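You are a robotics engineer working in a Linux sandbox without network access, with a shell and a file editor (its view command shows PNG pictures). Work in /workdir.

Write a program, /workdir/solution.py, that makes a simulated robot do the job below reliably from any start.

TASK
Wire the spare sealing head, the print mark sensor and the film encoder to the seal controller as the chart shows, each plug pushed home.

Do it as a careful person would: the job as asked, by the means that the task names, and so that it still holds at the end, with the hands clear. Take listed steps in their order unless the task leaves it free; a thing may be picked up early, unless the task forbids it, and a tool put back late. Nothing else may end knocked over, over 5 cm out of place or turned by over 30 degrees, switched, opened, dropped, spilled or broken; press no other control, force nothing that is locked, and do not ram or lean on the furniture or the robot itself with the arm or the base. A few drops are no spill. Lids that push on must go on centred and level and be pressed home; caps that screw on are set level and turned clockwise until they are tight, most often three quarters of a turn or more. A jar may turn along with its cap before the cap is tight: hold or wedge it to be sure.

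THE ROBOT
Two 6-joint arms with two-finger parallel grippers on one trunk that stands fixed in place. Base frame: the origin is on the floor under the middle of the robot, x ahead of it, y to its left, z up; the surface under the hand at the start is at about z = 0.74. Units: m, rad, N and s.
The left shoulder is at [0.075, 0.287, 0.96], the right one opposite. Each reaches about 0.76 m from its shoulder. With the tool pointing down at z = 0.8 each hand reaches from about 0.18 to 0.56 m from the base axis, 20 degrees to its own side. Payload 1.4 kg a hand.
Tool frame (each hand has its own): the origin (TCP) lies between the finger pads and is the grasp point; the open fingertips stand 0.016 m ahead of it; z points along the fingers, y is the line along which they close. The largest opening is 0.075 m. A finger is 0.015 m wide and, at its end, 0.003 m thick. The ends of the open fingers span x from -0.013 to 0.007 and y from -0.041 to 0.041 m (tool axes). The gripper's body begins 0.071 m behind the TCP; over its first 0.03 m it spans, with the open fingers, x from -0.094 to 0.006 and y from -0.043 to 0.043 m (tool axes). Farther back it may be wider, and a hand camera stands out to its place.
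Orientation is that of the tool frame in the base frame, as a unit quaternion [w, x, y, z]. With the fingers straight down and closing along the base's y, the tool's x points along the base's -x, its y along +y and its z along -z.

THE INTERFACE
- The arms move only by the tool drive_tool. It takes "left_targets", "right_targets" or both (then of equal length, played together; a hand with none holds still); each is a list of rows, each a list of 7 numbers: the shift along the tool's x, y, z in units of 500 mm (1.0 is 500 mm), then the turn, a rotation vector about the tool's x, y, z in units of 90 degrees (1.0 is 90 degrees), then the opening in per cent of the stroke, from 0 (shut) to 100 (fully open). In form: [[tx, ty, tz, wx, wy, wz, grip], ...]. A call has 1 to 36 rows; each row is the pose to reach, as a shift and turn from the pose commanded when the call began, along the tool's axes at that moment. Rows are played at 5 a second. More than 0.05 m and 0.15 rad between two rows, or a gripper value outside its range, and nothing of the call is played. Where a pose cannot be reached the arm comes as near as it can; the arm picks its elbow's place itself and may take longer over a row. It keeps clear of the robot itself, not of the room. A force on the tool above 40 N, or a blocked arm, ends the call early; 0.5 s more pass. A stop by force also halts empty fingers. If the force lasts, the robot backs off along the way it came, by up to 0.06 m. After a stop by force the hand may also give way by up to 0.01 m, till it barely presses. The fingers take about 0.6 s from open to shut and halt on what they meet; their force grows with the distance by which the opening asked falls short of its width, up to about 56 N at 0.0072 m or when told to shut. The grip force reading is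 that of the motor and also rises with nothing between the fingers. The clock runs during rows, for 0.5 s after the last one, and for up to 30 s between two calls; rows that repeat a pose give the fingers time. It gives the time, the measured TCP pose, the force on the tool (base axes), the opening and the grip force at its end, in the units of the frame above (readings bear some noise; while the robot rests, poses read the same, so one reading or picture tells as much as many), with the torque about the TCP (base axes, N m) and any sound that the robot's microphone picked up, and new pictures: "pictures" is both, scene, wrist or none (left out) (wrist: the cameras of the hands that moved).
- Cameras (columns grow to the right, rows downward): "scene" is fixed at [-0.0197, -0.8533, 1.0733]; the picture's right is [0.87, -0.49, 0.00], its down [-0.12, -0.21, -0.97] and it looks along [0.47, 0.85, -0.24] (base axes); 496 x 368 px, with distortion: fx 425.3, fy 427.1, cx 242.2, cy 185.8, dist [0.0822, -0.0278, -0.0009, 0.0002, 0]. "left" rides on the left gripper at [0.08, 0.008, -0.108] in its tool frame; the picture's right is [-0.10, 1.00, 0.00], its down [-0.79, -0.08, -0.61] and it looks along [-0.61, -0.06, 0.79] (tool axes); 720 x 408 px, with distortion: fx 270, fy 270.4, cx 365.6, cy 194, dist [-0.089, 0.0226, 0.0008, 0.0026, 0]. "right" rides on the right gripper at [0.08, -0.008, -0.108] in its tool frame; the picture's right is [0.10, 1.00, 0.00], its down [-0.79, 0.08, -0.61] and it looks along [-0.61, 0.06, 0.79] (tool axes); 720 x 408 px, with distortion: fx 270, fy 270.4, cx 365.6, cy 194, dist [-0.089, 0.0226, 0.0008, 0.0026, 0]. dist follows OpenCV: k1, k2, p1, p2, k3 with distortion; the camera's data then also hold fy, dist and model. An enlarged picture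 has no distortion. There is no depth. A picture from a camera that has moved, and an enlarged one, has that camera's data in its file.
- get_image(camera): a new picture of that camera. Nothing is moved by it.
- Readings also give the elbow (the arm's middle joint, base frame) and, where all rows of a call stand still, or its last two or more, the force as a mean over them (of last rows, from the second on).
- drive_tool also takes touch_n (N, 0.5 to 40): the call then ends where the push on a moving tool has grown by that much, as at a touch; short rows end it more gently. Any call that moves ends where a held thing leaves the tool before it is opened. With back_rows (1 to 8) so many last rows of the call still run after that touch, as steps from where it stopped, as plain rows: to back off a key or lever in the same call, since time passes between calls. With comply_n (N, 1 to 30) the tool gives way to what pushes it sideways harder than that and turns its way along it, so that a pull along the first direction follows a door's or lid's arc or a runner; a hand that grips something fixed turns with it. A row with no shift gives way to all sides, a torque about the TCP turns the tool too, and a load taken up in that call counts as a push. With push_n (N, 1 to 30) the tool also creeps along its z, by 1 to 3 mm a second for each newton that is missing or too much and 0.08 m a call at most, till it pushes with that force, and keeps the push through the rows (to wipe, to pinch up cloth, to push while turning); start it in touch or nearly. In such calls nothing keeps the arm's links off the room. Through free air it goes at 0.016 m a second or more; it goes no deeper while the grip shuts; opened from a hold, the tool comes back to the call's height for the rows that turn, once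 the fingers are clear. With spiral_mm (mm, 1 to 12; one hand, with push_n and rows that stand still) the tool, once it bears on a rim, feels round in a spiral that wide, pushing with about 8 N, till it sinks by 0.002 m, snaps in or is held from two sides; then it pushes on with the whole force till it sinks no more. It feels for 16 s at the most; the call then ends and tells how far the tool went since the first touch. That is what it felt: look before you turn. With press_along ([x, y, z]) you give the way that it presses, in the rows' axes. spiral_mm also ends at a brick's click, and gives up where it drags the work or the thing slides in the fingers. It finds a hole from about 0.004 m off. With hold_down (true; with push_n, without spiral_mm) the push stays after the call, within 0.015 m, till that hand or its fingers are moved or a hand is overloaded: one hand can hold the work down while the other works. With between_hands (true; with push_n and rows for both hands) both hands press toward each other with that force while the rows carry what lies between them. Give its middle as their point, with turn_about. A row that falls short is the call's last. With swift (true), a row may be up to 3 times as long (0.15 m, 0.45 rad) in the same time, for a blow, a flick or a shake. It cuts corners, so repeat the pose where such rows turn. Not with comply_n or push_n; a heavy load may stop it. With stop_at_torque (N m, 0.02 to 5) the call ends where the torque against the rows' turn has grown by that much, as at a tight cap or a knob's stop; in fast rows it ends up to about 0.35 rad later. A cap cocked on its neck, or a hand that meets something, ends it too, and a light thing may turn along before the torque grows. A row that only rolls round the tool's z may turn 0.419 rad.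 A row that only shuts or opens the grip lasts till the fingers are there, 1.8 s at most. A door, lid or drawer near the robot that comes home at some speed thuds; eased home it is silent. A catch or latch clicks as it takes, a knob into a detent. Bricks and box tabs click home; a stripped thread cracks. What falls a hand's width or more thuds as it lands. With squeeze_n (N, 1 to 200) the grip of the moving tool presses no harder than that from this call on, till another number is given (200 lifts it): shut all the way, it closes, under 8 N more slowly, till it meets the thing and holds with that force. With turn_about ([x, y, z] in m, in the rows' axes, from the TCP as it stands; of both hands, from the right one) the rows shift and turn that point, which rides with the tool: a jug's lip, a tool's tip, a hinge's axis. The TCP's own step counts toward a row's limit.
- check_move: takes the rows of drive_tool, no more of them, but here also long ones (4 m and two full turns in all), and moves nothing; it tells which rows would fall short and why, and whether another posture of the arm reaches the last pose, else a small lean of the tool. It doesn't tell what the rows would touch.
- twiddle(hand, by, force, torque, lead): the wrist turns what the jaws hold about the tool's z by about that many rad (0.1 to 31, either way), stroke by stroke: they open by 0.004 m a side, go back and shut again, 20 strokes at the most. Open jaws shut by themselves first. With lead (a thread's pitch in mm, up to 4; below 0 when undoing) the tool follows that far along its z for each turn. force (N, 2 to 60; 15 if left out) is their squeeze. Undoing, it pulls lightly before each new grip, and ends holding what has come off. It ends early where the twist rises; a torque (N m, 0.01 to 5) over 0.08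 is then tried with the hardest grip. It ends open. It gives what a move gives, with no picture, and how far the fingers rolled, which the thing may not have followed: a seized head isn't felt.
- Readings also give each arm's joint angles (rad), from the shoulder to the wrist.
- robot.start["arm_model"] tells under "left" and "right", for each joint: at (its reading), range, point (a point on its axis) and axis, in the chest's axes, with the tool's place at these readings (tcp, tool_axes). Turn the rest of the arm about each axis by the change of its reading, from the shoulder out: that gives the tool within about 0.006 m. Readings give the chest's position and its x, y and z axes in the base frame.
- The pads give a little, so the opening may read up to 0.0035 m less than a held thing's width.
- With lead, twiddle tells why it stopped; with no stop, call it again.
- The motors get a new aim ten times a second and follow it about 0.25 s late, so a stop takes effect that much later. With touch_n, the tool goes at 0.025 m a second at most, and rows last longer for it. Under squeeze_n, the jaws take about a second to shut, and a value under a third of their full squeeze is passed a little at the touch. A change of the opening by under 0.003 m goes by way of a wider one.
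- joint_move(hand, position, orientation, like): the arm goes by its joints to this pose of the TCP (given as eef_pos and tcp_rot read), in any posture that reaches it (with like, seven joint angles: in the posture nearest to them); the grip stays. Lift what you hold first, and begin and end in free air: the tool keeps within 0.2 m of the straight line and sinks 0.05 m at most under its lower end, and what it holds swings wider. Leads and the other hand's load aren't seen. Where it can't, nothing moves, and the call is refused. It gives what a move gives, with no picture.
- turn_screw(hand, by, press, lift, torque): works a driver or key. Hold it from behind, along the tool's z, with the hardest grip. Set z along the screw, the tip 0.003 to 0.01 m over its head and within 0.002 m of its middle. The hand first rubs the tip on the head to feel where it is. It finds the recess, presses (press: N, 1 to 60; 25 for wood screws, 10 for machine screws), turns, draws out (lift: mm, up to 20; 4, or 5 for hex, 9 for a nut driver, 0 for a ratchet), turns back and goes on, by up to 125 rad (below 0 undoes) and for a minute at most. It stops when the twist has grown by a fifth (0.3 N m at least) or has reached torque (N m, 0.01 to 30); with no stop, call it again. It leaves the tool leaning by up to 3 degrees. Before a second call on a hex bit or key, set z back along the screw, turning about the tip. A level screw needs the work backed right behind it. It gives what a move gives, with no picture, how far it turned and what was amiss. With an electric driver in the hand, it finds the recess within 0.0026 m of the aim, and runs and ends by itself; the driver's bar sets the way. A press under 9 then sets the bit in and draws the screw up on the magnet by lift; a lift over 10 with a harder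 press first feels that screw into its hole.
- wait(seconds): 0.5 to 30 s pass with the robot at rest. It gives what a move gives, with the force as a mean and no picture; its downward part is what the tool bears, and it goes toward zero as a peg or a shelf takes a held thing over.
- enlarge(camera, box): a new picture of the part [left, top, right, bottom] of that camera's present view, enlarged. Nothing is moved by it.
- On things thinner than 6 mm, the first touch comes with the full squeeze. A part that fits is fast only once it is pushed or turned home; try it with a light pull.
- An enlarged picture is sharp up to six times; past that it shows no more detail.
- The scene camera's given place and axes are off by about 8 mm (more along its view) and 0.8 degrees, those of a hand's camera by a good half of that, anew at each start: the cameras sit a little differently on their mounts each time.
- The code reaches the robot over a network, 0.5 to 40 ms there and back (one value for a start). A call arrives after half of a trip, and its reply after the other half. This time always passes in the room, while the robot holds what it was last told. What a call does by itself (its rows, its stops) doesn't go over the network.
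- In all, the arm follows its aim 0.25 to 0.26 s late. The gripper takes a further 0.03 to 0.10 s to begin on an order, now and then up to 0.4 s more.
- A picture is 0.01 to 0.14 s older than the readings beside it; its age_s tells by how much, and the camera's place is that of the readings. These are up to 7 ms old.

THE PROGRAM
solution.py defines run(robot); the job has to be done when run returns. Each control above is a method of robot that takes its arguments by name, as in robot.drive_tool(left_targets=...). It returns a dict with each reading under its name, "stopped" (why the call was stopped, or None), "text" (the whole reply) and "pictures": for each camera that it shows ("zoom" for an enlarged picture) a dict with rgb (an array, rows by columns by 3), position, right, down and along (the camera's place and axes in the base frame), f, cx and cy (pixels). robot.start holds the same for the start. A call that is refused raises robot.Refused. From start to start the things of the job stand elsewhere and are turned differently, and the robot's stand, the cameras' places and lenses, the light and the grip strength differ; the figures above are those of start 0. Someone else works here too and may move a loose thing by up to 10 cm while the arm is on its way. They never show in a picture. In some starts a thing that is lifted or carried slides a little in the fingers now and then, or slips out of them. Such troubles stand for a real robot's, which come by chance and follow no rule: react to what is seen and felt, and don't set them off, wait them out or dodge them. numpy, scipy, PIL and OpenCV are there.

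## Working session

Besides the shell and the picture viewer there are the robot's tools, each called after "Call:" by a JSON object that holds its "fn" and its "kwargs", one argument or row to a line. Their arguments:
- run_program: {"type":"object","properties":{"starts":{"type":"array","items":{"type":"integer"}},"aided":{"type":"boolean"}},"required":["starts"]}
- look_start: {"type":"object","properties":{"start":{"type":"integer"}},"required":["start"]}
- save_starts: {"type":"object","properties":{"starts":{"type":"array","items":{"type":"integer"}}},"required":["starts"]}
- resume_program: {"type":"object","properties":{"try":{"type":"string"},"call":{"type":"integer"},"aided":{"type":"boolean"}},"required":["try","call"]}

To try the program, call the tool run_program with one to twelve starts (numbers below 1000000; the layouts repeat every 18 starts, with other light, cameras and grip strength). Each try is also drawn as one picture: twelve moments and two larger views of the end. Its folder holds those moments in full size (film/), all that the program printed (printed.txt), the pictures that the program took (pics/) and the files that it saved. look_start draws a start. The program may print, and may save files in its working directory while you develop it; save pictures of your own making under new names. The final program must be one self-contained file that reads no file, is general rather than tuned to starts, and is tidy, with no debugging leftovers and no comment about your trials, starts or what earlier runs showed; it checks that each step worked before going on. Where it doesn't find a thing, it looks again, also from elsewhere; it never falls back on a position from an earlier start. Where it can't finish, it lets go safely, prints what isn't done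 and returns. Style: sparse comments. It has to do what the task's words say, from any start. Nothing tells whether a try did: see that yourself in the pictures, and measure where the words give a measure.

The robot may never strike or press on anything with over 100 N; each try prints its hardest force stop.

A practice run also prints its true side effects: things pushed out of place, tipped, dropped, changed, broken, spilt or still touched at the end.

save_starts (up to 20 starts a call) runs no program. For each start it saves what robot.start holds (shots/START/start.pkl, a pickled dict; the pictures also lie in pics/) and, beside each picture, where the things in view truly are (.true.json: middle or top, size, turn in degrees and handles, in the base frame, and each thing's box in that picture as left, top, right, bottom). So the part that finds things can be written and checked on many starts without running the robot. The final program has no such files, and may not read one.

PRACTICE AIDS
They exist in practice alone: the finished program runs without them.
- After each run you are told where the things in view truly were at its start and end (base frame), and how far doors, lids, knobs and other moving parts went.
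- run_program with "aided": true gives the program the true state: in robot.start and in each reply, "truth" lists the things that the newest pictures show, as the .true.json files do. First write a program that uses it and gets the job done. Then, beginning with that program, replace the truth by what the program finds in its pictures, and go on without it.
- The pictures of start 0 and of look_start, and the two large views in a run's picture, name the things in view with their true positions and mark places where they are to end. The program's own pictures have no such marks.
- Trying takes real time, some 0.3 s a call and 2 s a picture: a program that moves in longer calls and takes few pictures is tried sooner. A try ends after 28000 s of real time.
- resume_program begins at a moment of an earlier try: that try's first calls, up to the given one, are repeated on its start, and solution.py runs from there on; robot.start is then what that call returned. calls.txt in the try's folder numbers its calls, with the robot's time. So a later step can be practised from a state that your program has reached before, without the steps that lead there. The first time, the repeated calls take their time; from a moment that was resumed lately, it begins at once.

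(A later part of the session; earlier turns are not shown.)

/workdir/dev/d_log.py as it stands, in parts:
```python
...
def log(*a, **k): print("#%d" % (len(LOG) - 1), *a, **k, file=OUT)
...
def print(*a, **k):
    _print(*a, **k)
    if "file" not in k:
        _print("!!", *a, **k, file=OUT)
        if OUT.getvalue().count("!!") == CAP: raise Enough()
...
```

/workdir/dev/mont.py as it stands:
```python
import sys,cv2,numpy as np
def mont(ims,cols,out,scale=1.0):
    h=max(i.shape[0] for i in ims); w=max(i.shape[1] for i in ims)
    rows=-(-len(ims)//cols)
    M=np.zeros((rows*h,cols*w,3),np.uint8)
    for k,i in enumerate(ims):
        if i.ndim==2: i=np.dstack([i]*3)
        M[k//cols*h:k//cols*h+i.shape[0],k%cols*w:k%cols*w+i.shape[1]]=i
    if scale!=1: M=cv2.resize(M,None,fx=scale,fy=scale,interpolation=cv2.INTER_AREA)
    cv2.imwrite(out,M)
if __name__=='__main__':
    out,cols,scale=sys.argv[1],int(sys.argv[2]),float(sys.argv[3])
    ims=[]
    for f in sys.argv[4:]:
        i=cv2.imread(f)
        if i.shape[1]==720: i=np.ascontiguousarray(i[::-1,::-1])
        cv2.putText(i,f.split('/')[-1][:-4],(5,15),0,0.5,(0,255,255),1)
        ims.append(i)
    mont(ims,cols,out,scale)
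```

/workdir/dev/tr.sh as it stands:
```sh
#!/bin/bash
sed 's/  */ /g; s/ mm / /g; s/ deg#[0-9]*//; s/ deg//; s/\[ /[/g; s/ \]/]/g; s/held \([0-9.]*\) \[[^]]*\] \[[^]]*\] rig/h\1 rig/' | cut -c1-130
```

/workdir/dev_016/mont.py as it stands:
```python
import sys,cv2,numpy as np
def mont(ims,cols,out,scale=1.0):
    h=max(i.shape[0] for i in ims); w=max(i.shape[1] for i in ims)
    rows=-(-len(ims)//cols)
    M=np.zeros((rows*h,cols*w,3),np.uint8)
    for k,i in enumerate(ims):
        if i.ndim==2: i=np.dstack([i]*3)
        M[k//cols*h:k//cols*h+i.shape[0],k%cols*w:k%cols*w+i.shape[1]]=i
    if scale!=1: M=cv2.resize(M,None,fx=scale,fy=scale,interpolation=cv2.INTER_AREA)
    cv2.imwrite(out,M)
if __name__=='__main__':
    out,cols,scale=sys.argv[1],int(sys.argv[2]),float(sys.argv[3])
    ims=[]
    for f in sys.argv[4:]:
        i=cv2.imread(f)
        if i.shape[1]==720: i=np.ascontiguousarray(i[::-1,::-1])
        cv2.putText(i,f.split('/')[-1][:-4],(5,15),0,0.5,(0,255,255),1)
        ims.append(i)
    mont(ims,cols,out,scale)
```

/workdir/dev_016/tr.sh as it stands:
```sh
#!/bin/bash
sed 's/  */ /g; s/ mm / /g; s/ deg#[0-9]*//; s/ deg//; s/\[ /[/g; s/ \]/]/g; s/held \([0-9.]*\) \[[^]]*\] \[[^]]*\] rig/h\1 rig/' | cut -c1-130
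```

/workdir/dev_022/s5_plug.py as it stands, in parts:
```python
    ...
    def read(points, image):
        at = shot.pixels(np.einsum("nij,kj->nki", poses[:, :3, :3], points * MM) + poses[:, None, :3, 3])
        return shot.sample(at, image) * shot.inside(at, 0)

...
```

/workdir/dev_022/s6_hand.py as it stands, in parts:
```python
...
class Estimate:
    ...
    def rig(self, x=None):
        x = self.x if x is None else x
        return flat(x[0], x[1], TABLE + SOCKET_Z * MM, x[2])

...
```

```bash
cd /workdir/runs; cat 022_start1207/trace.txt | ../dev/tr.sh | sed -n 1,140p
```

```text
#18 survey y(109,-253,-84) y(127,205,90) b(134,-342,-78) g(101,326,96) r(129,-97,-96) b(211,109,102) g(27,-128,-78) r(45,350,78) 
#18 STEP draw_out red t=30
#21 close 0.88 1 [-5.1 4. -0.2] [-0.2 0.2 1.4]
#21 grip 0.4 left y-12 l0 t30 53
#22 down miss [-0.1 -0.6 -2.1]
#23 width -0.7
#31 survey y(109,-253,-84) b(134,-342,-78) y(126,202,90) g(96,321,90) b(210,104,102) r(138,80,-108) g(27,-128,-78) r(78,531,72) 
#31 STEP draw_out ('red', 'yellow') t=59
#34 close 0.92 1 [-2.8 0.1 -0.1] [0.7 0.3 -3.3]
#34 grip 0.0 right y0 l0 t30 31
#35 down miss [-0.2 -0.7 -2.4]
#36 width -1.1
#40 close 0.90 1 [-0.2 3. 0.5] [0.2 -0.2 3.6]
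#40 grip 0.0 left y0 l0 t30 50
#41 down miss [-0.9 0.9 -2.5]
#43 width -0.9
#56 survey b(134,-342,-78) y(113,-78,90) g(100,322,96) y(82,-534,-72) b(210,104,102) r(154,85,-96) g(29,-128,-78) r(85,535,72) 
#56 STEP connect 105 t=106
#60 close 0.75 1 [2.8 -6. 2.1] [1.8 0.1 -1.6]
#60 grip 0.7 left y0 l9 t30 32
#61 down miss [-1.2 -0.8 -3.9]
#63 width -0.8
#66 held 0.47 [-0.5 -0.4 1.4] [1.3 -3.5 -0.7] hold [-26.8 0.4 13.] [-1.3 3.5 0.7] room 3.5
#69 h0.50 rig tip [-13.4 1.1 1.6] [0.4 -0.1 -0.]
#69 hold [-26.8 0.4 13.] [-1.5 3.5 0.6] room 3.7
#76 h0.51 rig tip [-3.3 0.9 -0.5] [0.1 0.1 0.]
#81 h0.51 rig tip [-4.5 1.1 -0.6] [0.3 -0. -0.1]
#85 h0.51 rig tip [-4.4 0.2 0.8] [0.1 -0.1 -0.1]
#87 press [3.5] tip 2.7 
#88 press [6] tip 3.5 
#89 press [9] tip 4.6 
#90 press [12, 20, 20, 20, 0] tip 0.8 
#92 h0.54 rig tip [0.5 -3.1 3.2] [-0.2 0.6 -0.1]
#94 press [0] tip -14.7 
#97 h0.52 rig tip [-15.5 1.1 -3.5] [0.3 0.5 0.1]
#97 hold [-26.9 0.5 13.1] [-1.8 3.4 0.4] room 3.8
#104 h0.53 rig tip [-2.4 -0.9 2.2] [-0.1 -0.1 -0.3]
#111 h0.54 rig tip [-2.9 0.2 0.4] [-0.2 -0.3 0.1]
#113 press [3.5] tip 2.1 
#114 press [6] tip 2.8 
#115 press [9] tip 4.1 
#116 press [12, 20, 20, 20, 0] tip 0.7 
#118 h0.54 rig tip [0.7 -0.3 1.5] [0.2 0.7 -0.1]
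#120 press [0] tip -13.1 
#123 h0.52 rig tip [-14.5 2.4 -3.6] [0.3 0.4 -0.1]
#123 hold [-26.9 0.5 13.] [-1.7 3.4 0.4] room 3.7
#128 h0.55 rig tip [-3.7 -1.8 0.1] [0.1 -0.1 -0.1]
#135 h0.53 rig tip [-3.6 -1.3 1.4] [-0.1 -0. 0.]
#142 h0.52 rig tip [-2.3 0.1 0.5] [-0.2 -0.3 0.1]
#145 h0.54 rig tip [-3.8 2.5 -0.8] [0.3 -0.1 0.4]
#152 h0.51 rig tip [-4.4 -1.7 0.7] [-0. -0.1 -0.1]
#154 press [3.5] tip 1.7 
#155 press [6] tip 2.9 
#156 press [9] tip 3.6 
#158 press [0] tip -12.6 
!! Setback: the plug does not go in.
#167 survey b(134,-342,-78) y(113,-78,84) b(209,103,102) y(81,-534,-72) g(92,405,96) g(78,72,6) r(155,83,-90) r(85,535,72) 
#167 STEP connect 105 t=210
#170 close 0.84 1 [-9.1 1.8 0.4] [0.4 12.6 -3.8]
#170 grip 0.0 left y0 l0 t30 32
#171 down miss [-1.3 0.4 -2.3]
#173 width -1.0
#176 held 0.49 [-0.7 -1.6 -3.4] [-0.5 11.8 -3.1] hold [-29.8 -0.1 9.] [0.5 -11.8 3.1] room 13.6
#179 h0.42 rig tip [-17.1 -1.4 1.3] [-0.1 0. -0.4]
#179 hold [-29.9 -0.1 9.] [0.5 -11.9 3.2] room 13.6
#182 h0.48 rig tip [-5.8 -0.1 1.] [-0. -0.2 -0.3]
#184 press [3.5] tip 2.3 
#185 press [6] tip 4.9 
#186 press [9] tip 8.5 
#187 press [12, 20, 20, 20, 0] tip 9.3 
#189 h0.47 rig tip [9.4 -2.2 0.4] [-0.4 0.1 -0.4]
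#190 press [12, 24, 24, 24, 0] tip 11.8 snap
#192 h0.49 rig tip [12.5 -2. 0.4] [-0.8 -0.1 -0.2]
#197 survey b(134,-342,-78) y(113,-78,90) b(208,104,102) y(82,-533,-72) g(88,416,84) r(157,85,-96) r(85,534,72) 
#197 STEP connect 35 t=249
#200 close 0.79 1 [-0.7 4.7 -0.4] [-0.1 0.5 4.5]
#200 grip 0.0 left y0 l0 t30 50
#201 down miss [-3.5 2.6 -2.9]
#203 width -1.0
#206 held 0.78 [-2.5 0.1 -2.8] [-0.9 0.9 0.4] hold [-25.7 -0.1 12.8] [0.9 -0.9 -0.4] room 5.0
#209 h0.77 rig tip [-18. -0.1 1.3] [0.6 0.3 -0.5]
#209 hold [-25.9 -0.1 12.9] [0.6 -1.2 -0.2] room 5.4
#216 h0.76 rig tip [-3.7 -0.3 0.1] [0. -0.1 -0.4]
#218 press [3.5] tip 4.2 
#219 press [6] tip 9.2 
#220 press [9] tip 15.9 
#221 press [12, 20, 20, 20, 0] tip 17.5 snap
#223 h0.74 rig tip [19. 0.5 0.5] [-0.1 -0.9 0.3]
#228 survey b(134,-342,-78) y(113,-78,84) y(82,-534,-72) g(83,420,66) b(210,104,102) r(127,401,72) 
#228 STEP connect 225 t=291
#231 close 0.74 1 [-2.1 4.5 0.7] [0.2 0.6 2.8]
#231 grip 0.6 left y0 l9 t30 26
#232 down miss [-0.7 1. -1.8]
#233 width -0.9
#236 held 0.70 [0.2 -0.3 -3.2] [-4.2 0. 0.] hold [-28.2 -0.9 15.9] [4.2 -0. -0.] room 7.3
#239 h0.68 rig tip [-17.9 -1.6 1.2] [0.2 0.1 -0.]
#239 hold [-28.1 -0.9 15.8] [4.1 -0.2 -0.] room 7.2
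#244 h0.67 rig tip [-3.9 -0.4 -0.1] [-0.2 0.1 -0.1]
#246 press [3.5] tip 3.6 
#247 press [6] tip 8.0 
#248 press [9] tip 10.9 
#249 press [12, 20, 20, 20, 0] tip 13.2 snap
#251 h0.67 rig tip [13.4 0.2 0.8] [-0.2 -0.5 0.]
#256 survey b(134,-342,-78) y(113,-78,84) y(82,-534,-72) b(208,106,96) r(146,363,66) 
#256 STEP connect 295 t=326
#259 close 0.88 1 [-3.8 1.2 0.8] [0.3 0.2 -0.9]
#259 grip 0.0 left y0 l0 t30 50
#260 down miss [-0.3 1. -0.9]
#261 width -1.0
#264 held 0.74 [0.7 -0.1 -1.] [0.3 0.4 -0.1] hold [-28.7 0. 11.3] [-0.3 -0.4 0.1] room 7.2
#267 h0.72 rig tip [-17.4 -1.1 -0.1] [0.1 0.3 0.3]
#267 hold [-28.9 0.1 11.3] [-0.3 -0.5 -0.] room 7.4
#270 h0.73 rig tip [-5.3 0.7 0.3] [-0. -0.1 0.1]
#272 press [3.5] tip 6.4 
#273 press [6] tip 8.6 
#274 press [9] tip 12.5 
#275 press [12, 20, 20, 20, 0] tip 18.1 snap
#277 h0.56 rig tip [18.5 -0.2 0.1] [-0.3 -1. 0.3]
#282 survey b(134,-342,-78) y(113,-78,84) y(82,-533,-72) b(210,104,102) 
#282 STEP draw_out blue t=360
#285 close 0.89 1 [2.2 -1.4 0.5] [0. 0.6 -2.3]
#285 grip 0.0 right y0 l0 t30 32
#286 down miss [-0.8 -0.9 0.2]
#287 width -1.0
#295 survey y(113,-80,90) b(192,-80,90) b(156,-534,-72) y(81,-534,-72) 
#295 STEP connect -105 t=383
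#298 close 0.85 1 [-1.8 0.4 0.1] [0.2 0.5 -0.3]
#298 grip 0.0 right y0 l0 t30 31
#299 down miss [-1.8 0.1 -1.4]
#300 width -1.0
#303 held 0.71 [-0.2 -0.3 -1.7] [0.7 0.3 -0.8] hold [-27.9 0.1 12.5] [-0.8 -0.3 0.8] room 6.6
#306 h0.63 rig tip [-17.4 -0.8 0.7] [-0.8 0.7 0.6]
#306 hold [-27.6 0.2 12.4] [-0.6 -0.8 0.5] room 6.6
#309 h0.62 rig tip [-5.5 0. 1.2] [-0.3 -0.4 0.2]
#313 h0.60 rig tip [-3.7 0.6 1.1] [-0.1 -0.2 0.]
#316 h0.62 rig tip [-5.1 0.1 0.1] [-0.1 -0.1 0.1]
#318 press [3.5] tip 1.8 
#319 press [6] tip 3.3 
#320 press [9] tip 5.8 
#321 press [12, 20, 20, 20, 0] tip 8.1 snap
```

```bash
cd /workdir/dev; grep -n "PLUGS *=" -A6 s5_plug.py s*.py | head -20; cat > /tmp/a.py <<'E'
import pickle,sys,re,numpy as np
np.set_printoptions(precision=1,suppress=True,linewidth=170)
run=sys.argv[1]; a,b=int(sys.argv[2]),int(sys.argv[3])
L=pickle.load(open(f'/workdir/runs/{run}/log.pkl','rb'))
for i in range(a,b):
    n,k,o=L[i]
    if n!='drive_tool': print(i,n); continue
    h='left' if 'left_targets' in k else 'right'
    print(i,h,'t',o['time'],np.array(o[h+'_eef_pos'])*1e3,'F',o[h+'_force'],'w',o[h+'_width'],o.get('heard'),len(k[h+'_targets']))
E
python /tmp/a.py 022_start1207 270 282; grep -n "connect 295" -A22 ../runs/022_start8909/trace.txt | ./tr.sh
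```

```text
s5_plug.py:6:PLUGS = {"red": (32, 34, 16, 19), "green": (32, 16, 14, 14), "blue": (32, 16, 15, 13), "yellow": (32, 15, 15, 10),
s5_plug.py-7-         "cable": (32, 6, 6, 0)}
s5_plug.py-8-ROUNDING = 3 * MM
s5_plug.py-9-SLEEVE = (12.0, 4.9, 3.2)
s5_plug.py-10-
s5_plug.py-11-
s5_plug.py-12-def tint(image, colour):
--
s5_plug.py:6:PLUGS = {"red": (32, 34, 16, 19), "green": (32, 16, 14, 14), "blue": (32, 16, 15, 13), "yellow": (32, 15, 15, 10),
s5_plug.py-7-         "cable": (32, 6, 6, 0)}
s5_plug.py-8-ROUNDING = 3 * MM
s5_plug.py-9-SLEEVE = (12.0, 4.9, 3.2)
s5_plug.py-10-
s5_plug.py-11-
s5_plug.py-12-def tint(image, colour):
270 enlarge
271 left t 347.6 [430.  232.2 795.6] F [-0.9, 0.9, 1.0] w 0.033 None 1
272 left t 348.6 [433.1 232.4 796. ] F [-1.9, -0.3, -2.1] w 0.033 None 2
273 left t 349.6 [435.3 232.9 796.2] F [-2.8, -0.2, -2.0] w 0.033 None 2
274 left t 350.6 [439.1 232.9 796.9] F [-4.5, -0.4, -6.1] w 0.033 None 2
275 left t 354.5 [444.7 231.5 795. ] F [2.1, 0.5, -3.1] w 0.033 snap 17
276 get_image
277 enlarge
278 left t 356.7 [442.6 231.9 795.3] F [0.5, 0.4, -0.1] w 0.046 None 4
279 left t 358.1 [442.2 232.1 882.3] F [0.5, 0.0, -0.5] w 0.046 None 4
280 left t 360.1 [ 264.6  161.7 1003.3] F [0.4, 0.1, -0.6] w 0.046 None 7
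281 get_image
53:#119 STEP connect 295 t=181
54-#122 close 0.81 1 [1.6 1.9 0.1] [0.3 -0.6 -0.4]
55-#122 grip 0.0 left y0 l0 t30 50
56-#123 down miss [-1. 0.9 -1.]
57-#124 width -1.0
58-#127 held 0.79 [2.7 -0.1 -1.2] [0.4 -0.7 -0.2] hold [-30.5 0. 12.] [-0.4 0.7 0.2] room 8.5
59-#130 h0.74 rig tip [-16.8 0.6 -0.3] [-0.9 0.4 0.7]
60-#130 hold [-30.6 -0. 11.9] [-0.2 0.5 0.1] room 8.7
61-#135 h0.76 rig tip [-3.9 -0.4 -0.7] [0.1 0.2 0.]
62-#137 press [3.5] tip 6.0 
63-#138 press [6] tip 10.4 
64-#139 press [9] tip 15.6 
65-#140 press [12, 20, 20, 20, 0] tip 18.9 snap
66-#142 h0.56 rig tip [19.6 0.1 0.2] [0.1 -0.8 0.1]
67-#147 survey y(84,-278,-84) y(100,176,90) b(145,-303,-84) b(185,146,96) 
68-#147 STEP draw_out blue t=218
69-#150 close 0.83 1 [-1.4 4.9 -0.5] [-0.6 0.9 1.1]
70-#150 grip 0.0 right y0 l0 t30 32
71-#151 down miss [-1.2 -0.9 -2.2]
72-#153 width -1.0
73-#161 survey y(84,-278,-84) b(182,-85,84) y(100,176,90) b(162,-534,-72) 
74-#161 STEP draw_out yellow t=244
75-#164 close 0.93 1 [-2.8 0.6 -0.] [0.5 0.4 -1.8]
```

```bash
cd /workdir/dev; grep "connect -35" -A22 ../runs/021_start108/trace.txt | ./tr.sh;  grep "connect -35" -A22 ../runs/021_start33/trace.txt | ./tr.sh
```

```text
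#199 STEP connect -35 t=285
#202 close 0.75 1 [2.5 3.1 -1.7] [-0.3 -0.6 5.]
#202 grip 0.0 right y0 l0 t30 32
#203 down miss [-0.8 1. -2.2]
#205 width -0.9
#208 held 0.76 [-3.1 -0.3 1.3] [-0.1 0.3 -0.5] hold [-24.9 0. 9.5] [0.1 -0.4 0.5] room 3.3
#211 h0.65 rig tip [-18.6 -2.2 1.7] [-0.9 0.5 0.3]
#211 hold [-24.3 0.1 9.2] [0.2 -0.7 0.2] room 2.8
#215 h0.68 rig tip [-4.3 0.5 -0.4] [-0. 0.1 0.1]
#217 press [3.5] tip 2.3 
#218 press [6] tip 4.5 
#219 press [9] tip 8.6 
#220 press [12, 20, 20, 20, 0] tip 10.1 snap
#222 h0.57 rig tip [10.9 -0.2 0.5] [0.5 -0.5 -0.1]
#227 survey y(97,-486,-72) b(176,-405,-84) 
#227 STEP connect -212 t=321
#230 close 0.93 1 [1.8 -1.7 2.8] [0. -0.4 -3.]
#230 grip 0.0 right y0 l0 t30 31
#231 down miss [-1.9 -0.1 -3.]
#233 width -1.0
#236 held 0.68 [0.1 -0.1 -0.1] [-0.1 0.1 -0.2] hold [-28.1 0. 11.] [0.1 -0.1 0.2] room 6.4
#239 h0.66 rig tip [-17. -2.9 0.5] [-0. 0.2 -0.7]
#239 hold [-28. -0. 10.9] [0.1 -0.2 0.4] room 6.3
#310 STEP connect -35 t=397
#313 close 0.69 1 [-2.1 2.9 -0.9] [-0.6 0.1 3.3]
#313 grip 0.0 right y0 l0 t30 32
#314 down miss [-1.1 -0.3 -1.3]
#315 width -1.2
#318 held 0.66 [-0.6 -0.1 0.5] [0.2 0.2 -0.4] hold [-27.5 -0.1 10.4] [-0.2 -0.2 0.4] room 5.7
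#321 h0.68 rig tip [-17.1 2.5 0.4] [-0.5 0.5 0.4]
#321 hold [-27.4 -0. 10.4] [-0.1 -0.6 0.1] room 5.9
#328 h0.63 rig tip [-3.9 -0.5 -1.] [0.1 -0.1 0.1]
#335 h0.62 rig tip [-2. -0.5 1.2] [-0.1 -0.3 -0.1]
#340 h0.62 rig tip [-4.6 -1. -0.5] [0. 0.2 -0.]
#343 h0.54 rig tip [-4.7 -0.8 -0.3] [0.1 0.1 0.2]
#345 press [3.5] tip 1.0 
#346 press [6] tip 4.1 
#347 press [9] tip 9.1 
#348 press [12, 20, 20, 20, 0] tip 11.4 snap
#350 h0.53 rig tip [12. 0.2 0.7] [0.2 -0.6 0.]
#355 survey b(179,-405,-96) y(91,-484,-72) 
#355 STEP connect -212 t=445
#358 close 0.85 1 [-1.6 -4.1 0.9] [-1.2 0.1 -1.4]
#358 grip 0.0 right y0 l0 t30 31
#359 down miss [-1.1 -1.5 -3.6]
#361 width -1.0
```

```bash
cd /workdir/dev; cat > /tmp/b.py <<'E'
import glob,re,sys,numpy as np,collections
rows=[]
for f in sorted(sum((glob.glob(f'/workdir/runs/{p}_*/trace.txt') for p in sys.argv[1:]),[])):
    t=open(f).read()
    ins={}
    for m in re.finditer(r'inspect (\w+) (\S+) (\S+) \[ *([-0-9.]+)',t): ins.setdefault(m.group(2),(m.group(1),float(m.group(4)),float(m.group(3))))
    last={}
    for blk in re.split(r'(?=#\d+ STEP)',t.split('inspect')[0])[1:]:
        if 'STEP connect' not in blk.split('\n')[0] or 'press' not in blk: continue
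        y=re.search(r'(-?[\d.]+),?\)? t=',blk.split('\n')[0]).group(1)
        tips=re.findall(r'held (\S+) \[ *([-\d.]+).*rig.*tip \[\s*(\S+)\s+(\S+)\s+([-\d.]+)\s*\]',blk)
        p9=re.findall(r'press \[9\] tip (\S+)',blk)
        last[y]=(tips[-1],p9[-1],len(re.findall(r'press \[12',blk)))
    for y,(c,s,a) in ins.items():
        if y in last: rows.append((c,y,s,float(last[y][0][2]),float(last[y][0][0]),float(last[y][0][1]),float(last[y][1]),last[y][2],f.split('/')[3]))
for c in ('green','red','blue','yellow'):
    R=sorted([r for r in rows if r[0]==c],key=lambda r:r[2])
    print(c,len(R),'inspect pct',np.percentile([r[2] for r in R],[0,10,50,90,100]),'tip pct',np.percentile([r[3] for r in R],[0,10,50,90,100]))
    for r in R[:6]: print('   ',r)
E
python /tmp/b.py 018 021 022
```

```text
green 44 inspect pct [-0.3 -0.1  0.1  0.3  1.3] tip pct [12.   12.3  13.3  14.07 15.8 ]
    ('green', '105', -0.3, 12.1, 0.59, -0.2, 9.3, 1, '022_start3412')
    ('green', '105', -0.1, 12.6, 0.51, -0.2, 9.6, 1, '021_start26')
    ('green', '105', -0.1, 12.3, 0.66, 0.0, 9.2, 1, '021_start63')
    ('green', '105', -0.1, 12.5, 0.58, 0.1, 10.9, 1, '021_start84')
    ('green', '105', -0.1, 12.5, 0.49, 0.0, 8.5, 2, '022_start1207')
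    ('green', '105', -0.1, 14.1, 0.5, -0.3, 10.8, 1, '022_start7810')
red 44 inspect pct [-1.7  -0.57 -0.    0.3   1.9 ] tip pct [18.1 18.5 19.  19.6 20.1]
    ('red', '35', -1.7, 19.4, 0.57, -0.3, 16.8, 1, '021_start108')
    ('red', '295', -1.5, 19.6, 0.56, 0.1, 15.6, 1, '022_start8909')
    ('red', '295', -1.4, 18.5, 0.56, 0.3, 12.5, 1, '022_start1207')
    ('red', '295', -0.8, 18.1, 0.55, -0.2, 14.2, 1, '021_start20')
    ('red', '35', -0.6, 18.7, 0.65, -0.5, 16.2, 1, '021_start63')
    ('red', '295', -0.5, 18.5, 0.49, -0.2, 14.5, 1, '021_start84')
blue 44 inspect pct [-0.9  0.1  0.3  0.5  0.8] tip pct [10.9  11.73 12.4  13.17 13.8 ]
    ('blue', '-35', -0.9, 13.6, 0.63, -0.4, 12.0, 1, '021_start79')
    ('blue', '-35', 0.0, 13.7, 0.48, 0.1, 12.4, 3, '021_start20')
    ('blue', '-35', -0.0, 12.0, 0.63, 0.0, 9.6, 1, '021_start84')
    ('blue', '-314.7', 0.1, 12.3, 0.69, -0.4, 9.7, 1, '021_start84')
    ('blue', '-314.7', 0.1, 12.2, 0.66, -1.0, 10.0, 1, '022_start3412')
    ('blue', '-314.7', 0.1, 12.3, 0.54, 0.0, 9.5, 1, '022_start5611')
yellow 44 inspect pct [-0.6  -0.27 -0.05  0.2   0.4 ] tip pct [ 8.    8.5   9.25  9.4  10.  ]
    ('yellow', '-212', -0.6, 9.3, 0.57, -0.2, 7.0, 1, '022_start169')
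    ('yellow', '-212', -0.5, 8.8, 0.62, -0.0, 5.9, 1, '021_start20')
    ('yellow', '-212', -0.5, 8.1, 0.44, -0.1, 5.4, 1, '022_start7810')
    ('yellow', '-212', -0.3, 9.0, 0.61, -0.0, 6.1, 1, '021_start84')
    ('yellow', '-212', -0.3, 8.1, 0.47, -0.4, 5.2, 1, '022_start156')
    ('yellow', '-212', -0.2, 9.3, 0.65, -0.1, 6.7, 1, '021_start108')
```

```bash
cd /workdir/dev; sed -i 's/for r in R\[:6\]/for r in (R if c=="red" else [])/' /tmp/b.py; python /tmp/b.py 021 022; cat pv.py; ls ../runs/022_start8909/pics | sed -n 1,5p; ls ../runs/022_start8909/pics | grep -E "^14[0-9]"
```

```text
green 44 inspect pct [-0.3 -0.1  0.1  0.3  1.3] tip pct [12.   12.3  13.3  14.07 15.8 ]
red 44 inspect pct [-1.7  -0.57 -0.    0.3   1.9 ] tip pct [18.1 18.5 19.  19.6 20.1]
    ('red', '35', -1.7, 19.4, 0.57, -0.3, 16.8, 1, '021_start108')
    ('red', '295', -1.5, 19.6, 0.56, 0.1, 15.6, 1, '022_start8909')
    ('red', '295', -1.4, 18.5, 0.56, 0.3, 12.5, 1, '022_start1207')
    ('red', '295', -0.8, 18.1, 0.55, -0.2, 14.2, 1, '021_start20')
    ('red', '35', -0.6, 18.7, 0.65, -0.5, 16.2, 1, '021_start63')
    ('red', '295', -0.5, 18.5, 0.49, -0.2, 14.5, 1, '021_start84')
    ('red', '35', -0.4, 18.2, 0.61, -0.3, 15.6, 2, '021_start33')
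    ('red', '295', -0.4, 19.1, 0.52, 0.1, 15.1, 1, '022_start169')
    ('red', '35', -0.3, 18.8, 0.71, -0.2, 15.5, 1, '021_start84')
    ('red', '295', -0.3, 19.8, 0.6, 0.3, 10.3, 2, '022_start3412')
    ('red', '295', -0.3, 19.0, 0.55, -0.1, 15.0, 1, '022_start6710')
    ('red', '295', -0.2, 19.1, 0.54, 0.1, 13.4, 1, '021_start26')
    ('red', '295', -0.2, 18.4, 0.54, -0.2, 15.1, 1, '021_start42')
    ('red', '295', -0.2, 19.0, 0.57, -0.0, 14.8, 1, '021_start95')
    ('red', '295', -0.2, 18.7, 0.53, -0.1, 11.9, 1, '022_start153')
    ('red', '295', -0.2, 19.1, 0.6, 0.5, 15.6, 1, '022_start2307')
    ('red', '295', -0.2, 18.8, 0.6, -0.1, 14.1, 1, '022_start5611')
    ('red', '295', -0.1, 19.6, 0.53, 0.3, 16.0, 1, '021_start79')
    ('red', '295', -0.1, 20.0, 0.5, 0.1, 11.1, 2, '022_start184')
    ('red', '295', -0.0, 19.5, 0.55, 0.0, 10.5, 2, '021_start33')
    ('red', '295', -0.0, 19.7, 0.56, -0.1, 9.9, 2, '021_start58')
    ('red', '35', -0.0, 19.4, 0.65, 0.2, 16.0, 1, '021_start58')
    ('red', '295', -0.0, 18.4, 0.55, -0.5, 14.3, 1, '021_start63')
    ('red', '35', 0.0, 19.0, 0.71, -0.1, 15.7, 1, '022_start2307')
    ('red', '295', -0.0, 19.5, 0.53, 0.3, 12.4, 1, '022_start4511')
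    ('red', '295', 0.0, 20.1, 0.61, 0.6, 14.7, 1, '022_start7810')
    ('red', '295', 0.1, 18.9, 0.54, -0.4, 13.9, 1, '022_start156')
    ('red', '35', 0.1, 18.5, 0.66, 0.1, 16.2, 1, '022_start6710')
    ('red', '295', 0.2, 19.4, 0.62, 0.4, 13.9, 1, '021_start108')
    ('red', '35', 0.2, 18.7, 0.7, -0.3, 15.5, 1, '021_start95')
    ('red', '35', 0.2, 19.0, 0.74, -0.3, 15.9, 1, '022_start1207')
    ('red', '35', 0.2, 18.6, 0.63, 0.1, 15.0, 1, '022_start153')
    ('red', '35', 0.2, 18.8, 0.67, -0.3, 15.7, 1, '022_start169')
    ('red', '35', 0.2, 18.9, 0.73, -0.5, 15.6, 1, '022_start184')
    ('red', '35', 0.2, 19.1, 0.46, 0.0, 16.2, 1, '022_start3412')
    ('red', '35', 0.2, 19.1, 0.66, -0.3, 15.7, 1, '022_start4511')
    ('red', '35', 0.2, 18.7, 0.68, -0.5, 14.7, 1, '022_start5611')
    ('red', '35', 0.3, 18.9, 0.72, -0.2, 16.1, 1, '021_start26')
    ('red', '35', 0.3, 19.2, 0.66, -0.3, 18.1, 3, '021_start42')
    ('red', '35', 0.3, 19.4, 0.64, -0.2, 15.8, 1, '022_start156')
    ('red', '35', 0.3, 19.2, 0.62, -0.6, 15.6, 1, '022_start7810')
    ('red', '35', 0.5, 19.4, 0.68, -0.1, 15.7, 1, '022_start8909')
    ('red', '35', 0.6, 18.9, 0.71, -0.6, 17.3, 1, '021_start79')
    ('red', '35', 1.9, 19.0, 0.72, -0.5, 15.5, 1, '021_start20')
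blue 44 inspect pct [-0.9  0.1  0.3  0.5  0.8] tip pct [10.9  11.73 12.4  13.17 13.8 ]
yellow 44 inspect pct [-0.6  -0.27 -0.05  0.2   0.4 ] tip pct [ 8.    8.5   9.25  9.4  10.  ]
"""pv.py RUN COLS SCALE idx... : montage of the pictures taken at (or last before) these log indices"""
import sys,pickle,glob,cv2,numpy as np
from mont import mont
def files(run):
    L=pickle.load(open(f'/workdir/runs/{run}/log.pkl','rb'))
    F=sorted(f for f in glob.glob(f'/workdir/runs/{run}/pics/*.png') if not f.split('/')[-1].startswith('000'))
    F.sort(key=lambda f:int(f.split('/')[-1].split('_')[0]))
    I=[i for i,l in enumerate(L) if l[0] in('get_image','enlarge')]
    return L,dict(zip(I,F))
if __name__=='__main__':
    L,M=files(sys.argv[1]); ims=[]
    for a in sys.argv[4:]:
        k=max(i for i in M if i<=int(a)); im=np.ascontiguousarray(cv2.imread(M[k])[::-1,::-1])
        if im.shape[1]!=720: im=cv2.resize(im,(720,408),interpolation=cv2.INTER_AREA)
        cv2.putText(im,'%d %s'%(k,M[k].split('_')[-1][:-4]),(5,15),0,0.5,(0,255,255),1); ims.append(im)
    mont(ims,int(sys.argv[2]),'../my/m.png',float(sys.argv[3]))
000_left.json
000_left.png
000_right.json
000_right.png
000_scene.json
140_right.json
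140_right.png
143_left.json
143_left.png
144_zoom.json
144_zoom.png
148_left.json
148_left.png
149_zoom.json
149_zoom.png
```

```bash
cd /workdir/dev; cat ../runs/022_start156/printed.txt; cat ../runs/022_start156/trace.txt | ./tr.sh | awk '/STEP connect -35|STEP connect -314/{p=1} p' | head -150
```

```text
Setback: the plug does not go in.
Setback: the plug does not go in.
Setback: the plug does not go in.
Setback: the plug sits badly in the fingers.
seated 8 steps 14 t 659 real 1811
#205 STEP connect -35 t=296
#208 close 0.70 1 [-0. 1.1 -1.1] [-0.4 -0.1 -0.1]
#208 grip 0.0 right y0 l0 t30 32
#209 down miss [-2.2 0.4 -1.5]
#211 width -0.9
#214 held 0.68 [-0.8 -0.4 1.3] [0.4 -0.2 -1.] hold [-27.2 0.1 9.7] [-0.4 0.2 0.9] room 5.2
#217 h0.52 rig tip [-17.9 0.6 -0.4] [-0.7 -1.6 0.8]
#217 hold [-27.1 0.2 10.4] [-0.3 2.1 0.4] room 4.3
#224 h0.47 rig tip [-2. 0.5 0.2] [0.1 -0.4 0.3]
#226 press [3.5] tip 1.9 
#227 press [6] tip 2.8 
#228 press [9] tip 3.7 
#230 press [0] tip -12.9 
#233 h0.55 rig tip [-15.6 -2.2 -4.] [-0.2 0.5 0.3]
#233 hold [-27.3 0.1 10.5] [-0.1 2.3 -0.1] room 4.4
#240 h0.56 rig tip [-3.7 2.1 1.1] [-0.2 -0.1 0.4]
#247 h0.54 rig tip [-2.4 0.9 1.6] [-0.1 -0.3 0.1]
#254 h0.58 rig tip [-1.5 1.6 3.7] [0.2 -0.3 -0.2]
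#261 h0.58 rig tip [-2.5 1.2 1.4] [-0.1 0.1 0.1]
#268 h0.53 rig tip [-3. 1. 0.2] [0.1 -0.2 0.3]
#270 press [3.5] tip 2.6 
#271 press [6] tip 3.2 
#272 press [9] tip 4.0 
#273 press [12, 20, 20, 20, 0] tip 1.5 
#275 h0.58 rig tip [0.7 2.3 1.9] [0.4 0.7 0.6]
#277 press [0] tip -13.9 
#280 h0.50 rig tip [-15.5 -2.9 -4.6] [-0.2 0.7 0.1]
#280 hold [-27.6 -0. 10.7] [-0.1 2.5 -1.4] room 4.4
#286 h0.51 rig tip [-4.9 2. 0.3] [0.2 0.1 0.5]
#290 h0.53 rig tip [-4.4 -0.2 -0.8] [0.2 0.3 0.3]
#292 press [3.5] tip 2.2 
#293 press [6] tip 2.8 
#294 press [9] tip 3.8 
#296 press [0] tip -13.6 
!! Setback: the plug does not go in.
#304 survey y(90,-482,-72) b(175,-406,-90) b(74,-35,18) 
#304 STEP connect -35 t=379
#307 close 0.85 1 [-2.1 -1.4 -0.4] [0.4 0.6 -3.9]
#307 grip 0.0 right y0 l0 t30 32
#308 down miss [-0.4 -0. -2.]
#309 width -1.1
#312 held 0.63 [-0.9 0.2 -1.7] [0.1 1. 0.6] hold [-27.3 0.1 12.2] [-0.1 -1. -0.6] room 6.3
#315 h0.58 rig tip [-17.4 1.1 0.7] [-0.2 0. 0.1]
#315 hold [-27.5 0. 12.3] [-0.1 -1. -0.5] room 6.6
#319 h0.58 rig tip [-4.2 -0.1 -0.1] [-0.2 -0.1 -0.]
#321 press [3.5] tip 4.3 
#322 press [6] tip 8.4 
#323 press [9] tip 10.8 
#324 press [12, 20, 20, 20, 0] tip 12.2 snap
#326 h0.55 rig tip [13. 0.2 0.5] [0.6 -0.5 -0.1]
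#331 survey b(176,-402,-84) y(90,-482,-72) 
#331 STEP connect -212 t=411
#334 close 0.94 1 [-0.6 -5.4 1.7] [-0.4 -0.3 -0.7]
#334 grip 0.0 right y0 l0 t30 31
#335 down miss [-1.1 -0.1 -2.4]
#337 width -1.1
#340 held 0.53 [-0.1 0.9 0.7] [-1.5 0. 1.7] hold [-27.9 -0.4 10.3] [1.5 -0. -1.7] room 5.9
#343 h0.51 rig tip [-15.2 -1.1 1.5] [0.2 -0. -0.4]
#343 hold [-27.7 -0.4 10.1] [1.5 0. -1.7] room 5.6
#347 h0.44 rig tip [-4.3 -0.3 0.2] [-0.1 -0.1 0.1]
#349 press [3.5] tip 1.5 
#350 press [6] tip 3.4 
#351 press [9] tip 5.2 
#352 press [12, 20, 20, 20, 0] tip 7.9 snap
#354 h0.47 rig tip [8.1 1.4 1.2] [0.1 -0.8 0.5]
#359 survey b(195,-333,-72) 
#359 STEP connect -314.7 t=444
#362 close 0.87 1 [1.2 -2.6 0.5] [-0.4 0.4 -0.3]
#362 grip 0.0 right y0 l0 t30 32
#363 down miss [-0.6 -0.6 -1.1]
#364 width -1.1
#367 held 0.51 [0.2 1.2 0.2] [0.2 0.4 2.2] hold [-28.3 -0.1 10.6] [-0.2 -0.4 -2.2] room 5.9
#370 h0.47 rig tip [-17.6 -0.6 1.] [0.8 0.3 -0.3]
#370 hold [-28.4 -0.1 10.6] [-0.3 -0.3 -2.2] room 5.9
#377 h0.50 rig tip [-0.5 2.1 0.3] [0.1 -0.3 0.4]
#384 h0.52 rig tip [-2.9 -0.6 1.4] [0.1 -0.5 -0.2]
#390 h0.48 rig tip [-2.5 -0.5 -0.1] [-0. -0. 0.1]
#392 press [3.5] tip 1.7 
#393 press [6] tip 2.2 
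#394 press [9] tip 3.1 
#396 press [0] tip -15.4 
#399 h0.52 rig tip [-17. 2.6 -3.] [0.1 0.5 0.1]
#399 hold [-28.9 -0. 10.9] [-0.4 -0.3 -2.2] room 6.4
#404 h0.56 rig tip [-2. -0.1 0.9] [0. -0.1 0.1]
#406 press [3.5] tip 2.0 
#407 press [6] tip 2.5 
#408 press [9] tip 3.2 
#410 press [0] tip -13.8 
#413 h0.52 rig tip [-16.9 1.7 -3.4] [0.2 1. -0.2]
#413 hold [-29. -0. 10.9] [-0.3 -0.2 -2.2] room 6.5
#420 h0.52 rig tip [-3.9 -1.4 -0.9] [0.2 0.1 -0.4]
#422 press [3.5] tip 1.2 
#423 press [6] tip 2.2 
#424 press [9] tip 2.9 
#426 press [0] tip -13.5 
!! Setback: the plug does not go in.
#434 survey b(74,-318,-30) 
#434 STEP connect -314.7 t=508
#437 close 0.79 1 [-2. -0.1 -0.3] [-1. 0.6 1.3]
#437 grip 0.0 right y0 l0 t30 32
#438 down miss [-0.9 -1.3 -1.7]
#439 width -1.1
#442 held 0.55 [-0.1 1.3 -1.8] [0.7 1.3 2.2] hold [-28.2 -0. 12.2] [-0.7 -1.3 -2.3] room 7.0
#445 h0.55 rig tip [-18.1 -1.4 -0.5] [0.5 0.1 -0.5]
#445 hold [-28.2 -0. 12.1] [-0.9 -1.3 -2.1] room 7.0
#448 h0.60 rig tip [-4.6 1.6 0.1] [0.3 -0.4 0.]
#455 h0.59 rig tip [-3.6 0.6 -0.5] [0.1 0.1 0.2]
#457 press [3.5] tip 2.5 
#458 press [6] tip 3.0 
#459 press [9] tip 3.9 
#461 press [0] tip -13.1 
#464 h0.56 rig tip [-17. 2.1 -3.3] [0.1 0.7 0.2]
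#464 hold [-28.6 0.1 12.3] [-1. -1.2 -2.3] room 7.3
#470 h0.58 rig tip [-2.6 -0.4 1.4] [0.2 -0.3 -0.2]
#473 h0.56 rig tip [-4.8 0.1 -0.2] [0.2 0.1 -0.2]
#475 press [3.5] tip 2.2 
#476 press [6] tip 3.0 
#477 press [9] tip 4.0 
#479 press [0] tip -13.2 
#482 h0.55 rig tip [-16.8 3. -3.2] [0.1 0.7 0.2]
#482 hold [-28.6 0.1 12.4] [-1.2 -1.2 -2.3] room 7.4
#487 h0.50 rig tip [-3.1 -0.9 -0.8] [0. -0.2 -0.2]
#489 press [3.5] tip 2.2 
#490 press [6] tip 3.0 
#491 press [9] tip 3.7 
#493 press [0] tip -13.8 
!! Setback: the plug does not go in.
#501 survey b(80,-281,-12) 
#501 STEP connect -314.7 t=564
#504 close 0.83 1 [-1.7 -0.2 -0.6] [0.6 0.5 -1.5]
#504 grip 0.0 right y0 l0 t30 32
#505 down miss [-1.6 -0.3 -2.4]
#507 width -1.0
#510 held 0.52 [-0.1 1. 0.8] [0.4 0.9 1.9] hold [-28. -0. 9.7] [-0.4 -0.9 -1.9] room 6.1
#513 h0.56 rig tip [-17.9 -0.6 0.7] [0.4 0.3 -0.4]
#513 hold [-28. -0. 9.7] [-0.5 -0.8 -1.9] room 6.0
#519 h0.53 rig tip [-2.8 1. 0.2] [-0.1 -0.1 0.2]
#521 press [3.5] tip 3.3 
#522 press [6] tip 5.9 
#523 press [9] tip 10.6 
#524 press [12, 20, 20, 20, 0] tip 22.4 
#526 h0.62 rig tip [10.1 1.3 -1.] [0.1 1.2 -0.]
#528 press [12, 24, 24, 24, 0] tip 7.4 
#530 h0.63 rig tip [7.1 1.6 -1.1] [0.2 3.8 0.1]
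#531 trouble ['stopped in row 16 (right hand): the arm was blocked (hand on something outside); the commanded pose is now the meas
#531 press [12, 28, 28, 28, 0] tip 6.3 
#533 h0.62 rig tip [6.5 1.4 -0.9] [-0.1 3.5 0.2]
#535 press [0] tip 6.4 
#536 press [-5] tip -32.4 
#539 h0.64 rig tip [-6.6 4.6 0.2] [0.3 -1.6 0.6]
```

```bash
cd /workdir/dev; cat ../runs/022_start156/trace.txt | ./tr.sh | awk '/^#510 /{p=1} p' | head -60; grep -n "^#5[23][0-9] .*held" ../runs/022_start156/trace.txt; python pv.py 022_start156 2 1 390 455 519 526 530 539
```

```text
#510 held 0.52 [-0.1 1. 0.8] [0.4 0.9 1.9] hold [-28. -0. 9.7] [-0.4 -0.9 -1.9] room 6.1
#513 h0.56 rig tip [-17.9 -0.6 0.7] [0.4 0.3 -0.4]
#513 hold [-28. -0. 9.7] [-0.5 -0.8 -1.9] room 6.0
#519 h0.53 rig tip [-2.8 1. 0.2] [-0.1 -0.1 0.2]
#521 press [3.5] tip 3.3 
#522 press [6] tip 5.9 
#523 press [9] tip 10.6 
#524 press [12, 20, 20, 20, 0] tip 22.4 
#526 h0.62 rig tip [10.1 1.3 -1.] [0.1 1.2 -0.]
#528 press [12, 24, 24, 24, 0] tip 7.4 
#530 h0.63 rig tip [7.1 1.6 -1.1] [0.2 3.8 0.1]
#531 trouble ['stopped in row 16 (right hand): the arm was blocked (hand on something outside); the commanded pose is now the meas
#531 press [12, 28, 28, 28, 0] tip 6.3 
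#533 h0.62 rig tip [6.5 1.4 -0.9] [-0.1 3.5 0.2]
#535 press [0] tip 6.4 
#536 press [-5] tip -32.4 
#539 h0.64 rig tip [-6.6 4.6 0.2] [0.3 -1.6 0.6]
#539 hold [-15.1 -0.3 17.6] [-0.4 -4.5 -1.5] room -2.6
!! Setback: the plug sits badly in the fingers.
#546 survey b(62,-346,-36) 
#546 STEP connect -314.7 t=612
#549 close 0.86 1 [-1.4 -3.5 0.] [-0.2 0.6 -3.5]
#549 grip 0.0 right y0 l0 t30 32
#550 down miss [-12.5 -1.1 -4.]
#552 width -0.9
#555 held 0.58 [-1.6 0.9 1.4] [-0.2 0.4 2.2] hold [-26.5 0.1 9.4] [0.2 -0.4 -2.2] room 4.1
#558 h0.54 rig tip [-6.5 2.1 5.4] [0.6 -2.2 0.2]
#558 hold [-26.5 -0. 9.4] [0.2 -0.3 -2.2] room 4.0
#561 h0.50 rig tip [-5.1 0.4 -0.3] [0.1 -0.1 -0.1]
#563 press [3.5] tip 3.6 
#564 press [6] tip 8.4 
#565 press [9] tip 11.0 
#566 press [12, 20, 20, 20, 0] tip 13.0 snap
#568 h0.53 rig tip [12.9 0.6 0.5] [-0.4 -1.1 -0.1]
#574 inspect green 225 0.81 [0.2 0.1 -0.3] [-1. -0.8 -0.1]
#575 inspect red 295 0.82 [0.1 0. -0.2] [0.1 -0.1 0.1]
#578 inspect green 105 0.87 [0.1 0. -0.1] [0.3 -0.4 0.]
#579 inspect red 35 0.82 [0.3 0.2 -0.4] [-0.2 0.2 -0.2]
#583 inspect yellow -105 0.94 [0.2 0.1 -0.3] [-0.2 -0.4 -0.2]
#584 inspect blue -35 0.87 [0.4 0.1 -0.4] [0.5 0.5 0.2]
#587 inspect yellow -212 0.93 [-0.3 0.2 -0.] [1.6 -0.3 -0.1]
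#588 inspect blue -314.7 0.95 [0.5 0. -0.6] [-1.4 -0.3 -0.6]
235:#526     held 0.62 [-13.8   0.1  -9.2] mm [ 0.2  3.9 -0.5] deg#526  rig tip [10.1  1.3 -1. ] [ 0.1  1.2 -0. ]
237:#530     held 0.63 [-0.1 -0.   0.1] mm [-0.1 -0.1  0. ] deg#530  rig tip [ 7.1  1.6 -1.1] [0.2 3.8 0.1]
240:#533     held 0.62 [-0.1  0.   0.1] mm [-0.  -0.1  0. ] deg#533  rig tip [ 6.5  1.4 -0.9] [-0.1  3.5  0.2]
243:#539     held 0.64 [-0.4 -0.   0.2] mm [-0.   0.1 -0.1] deg#539  rig tip [-6.6  4.6  0.2] [ 0.3 -1.6  0.6]
```

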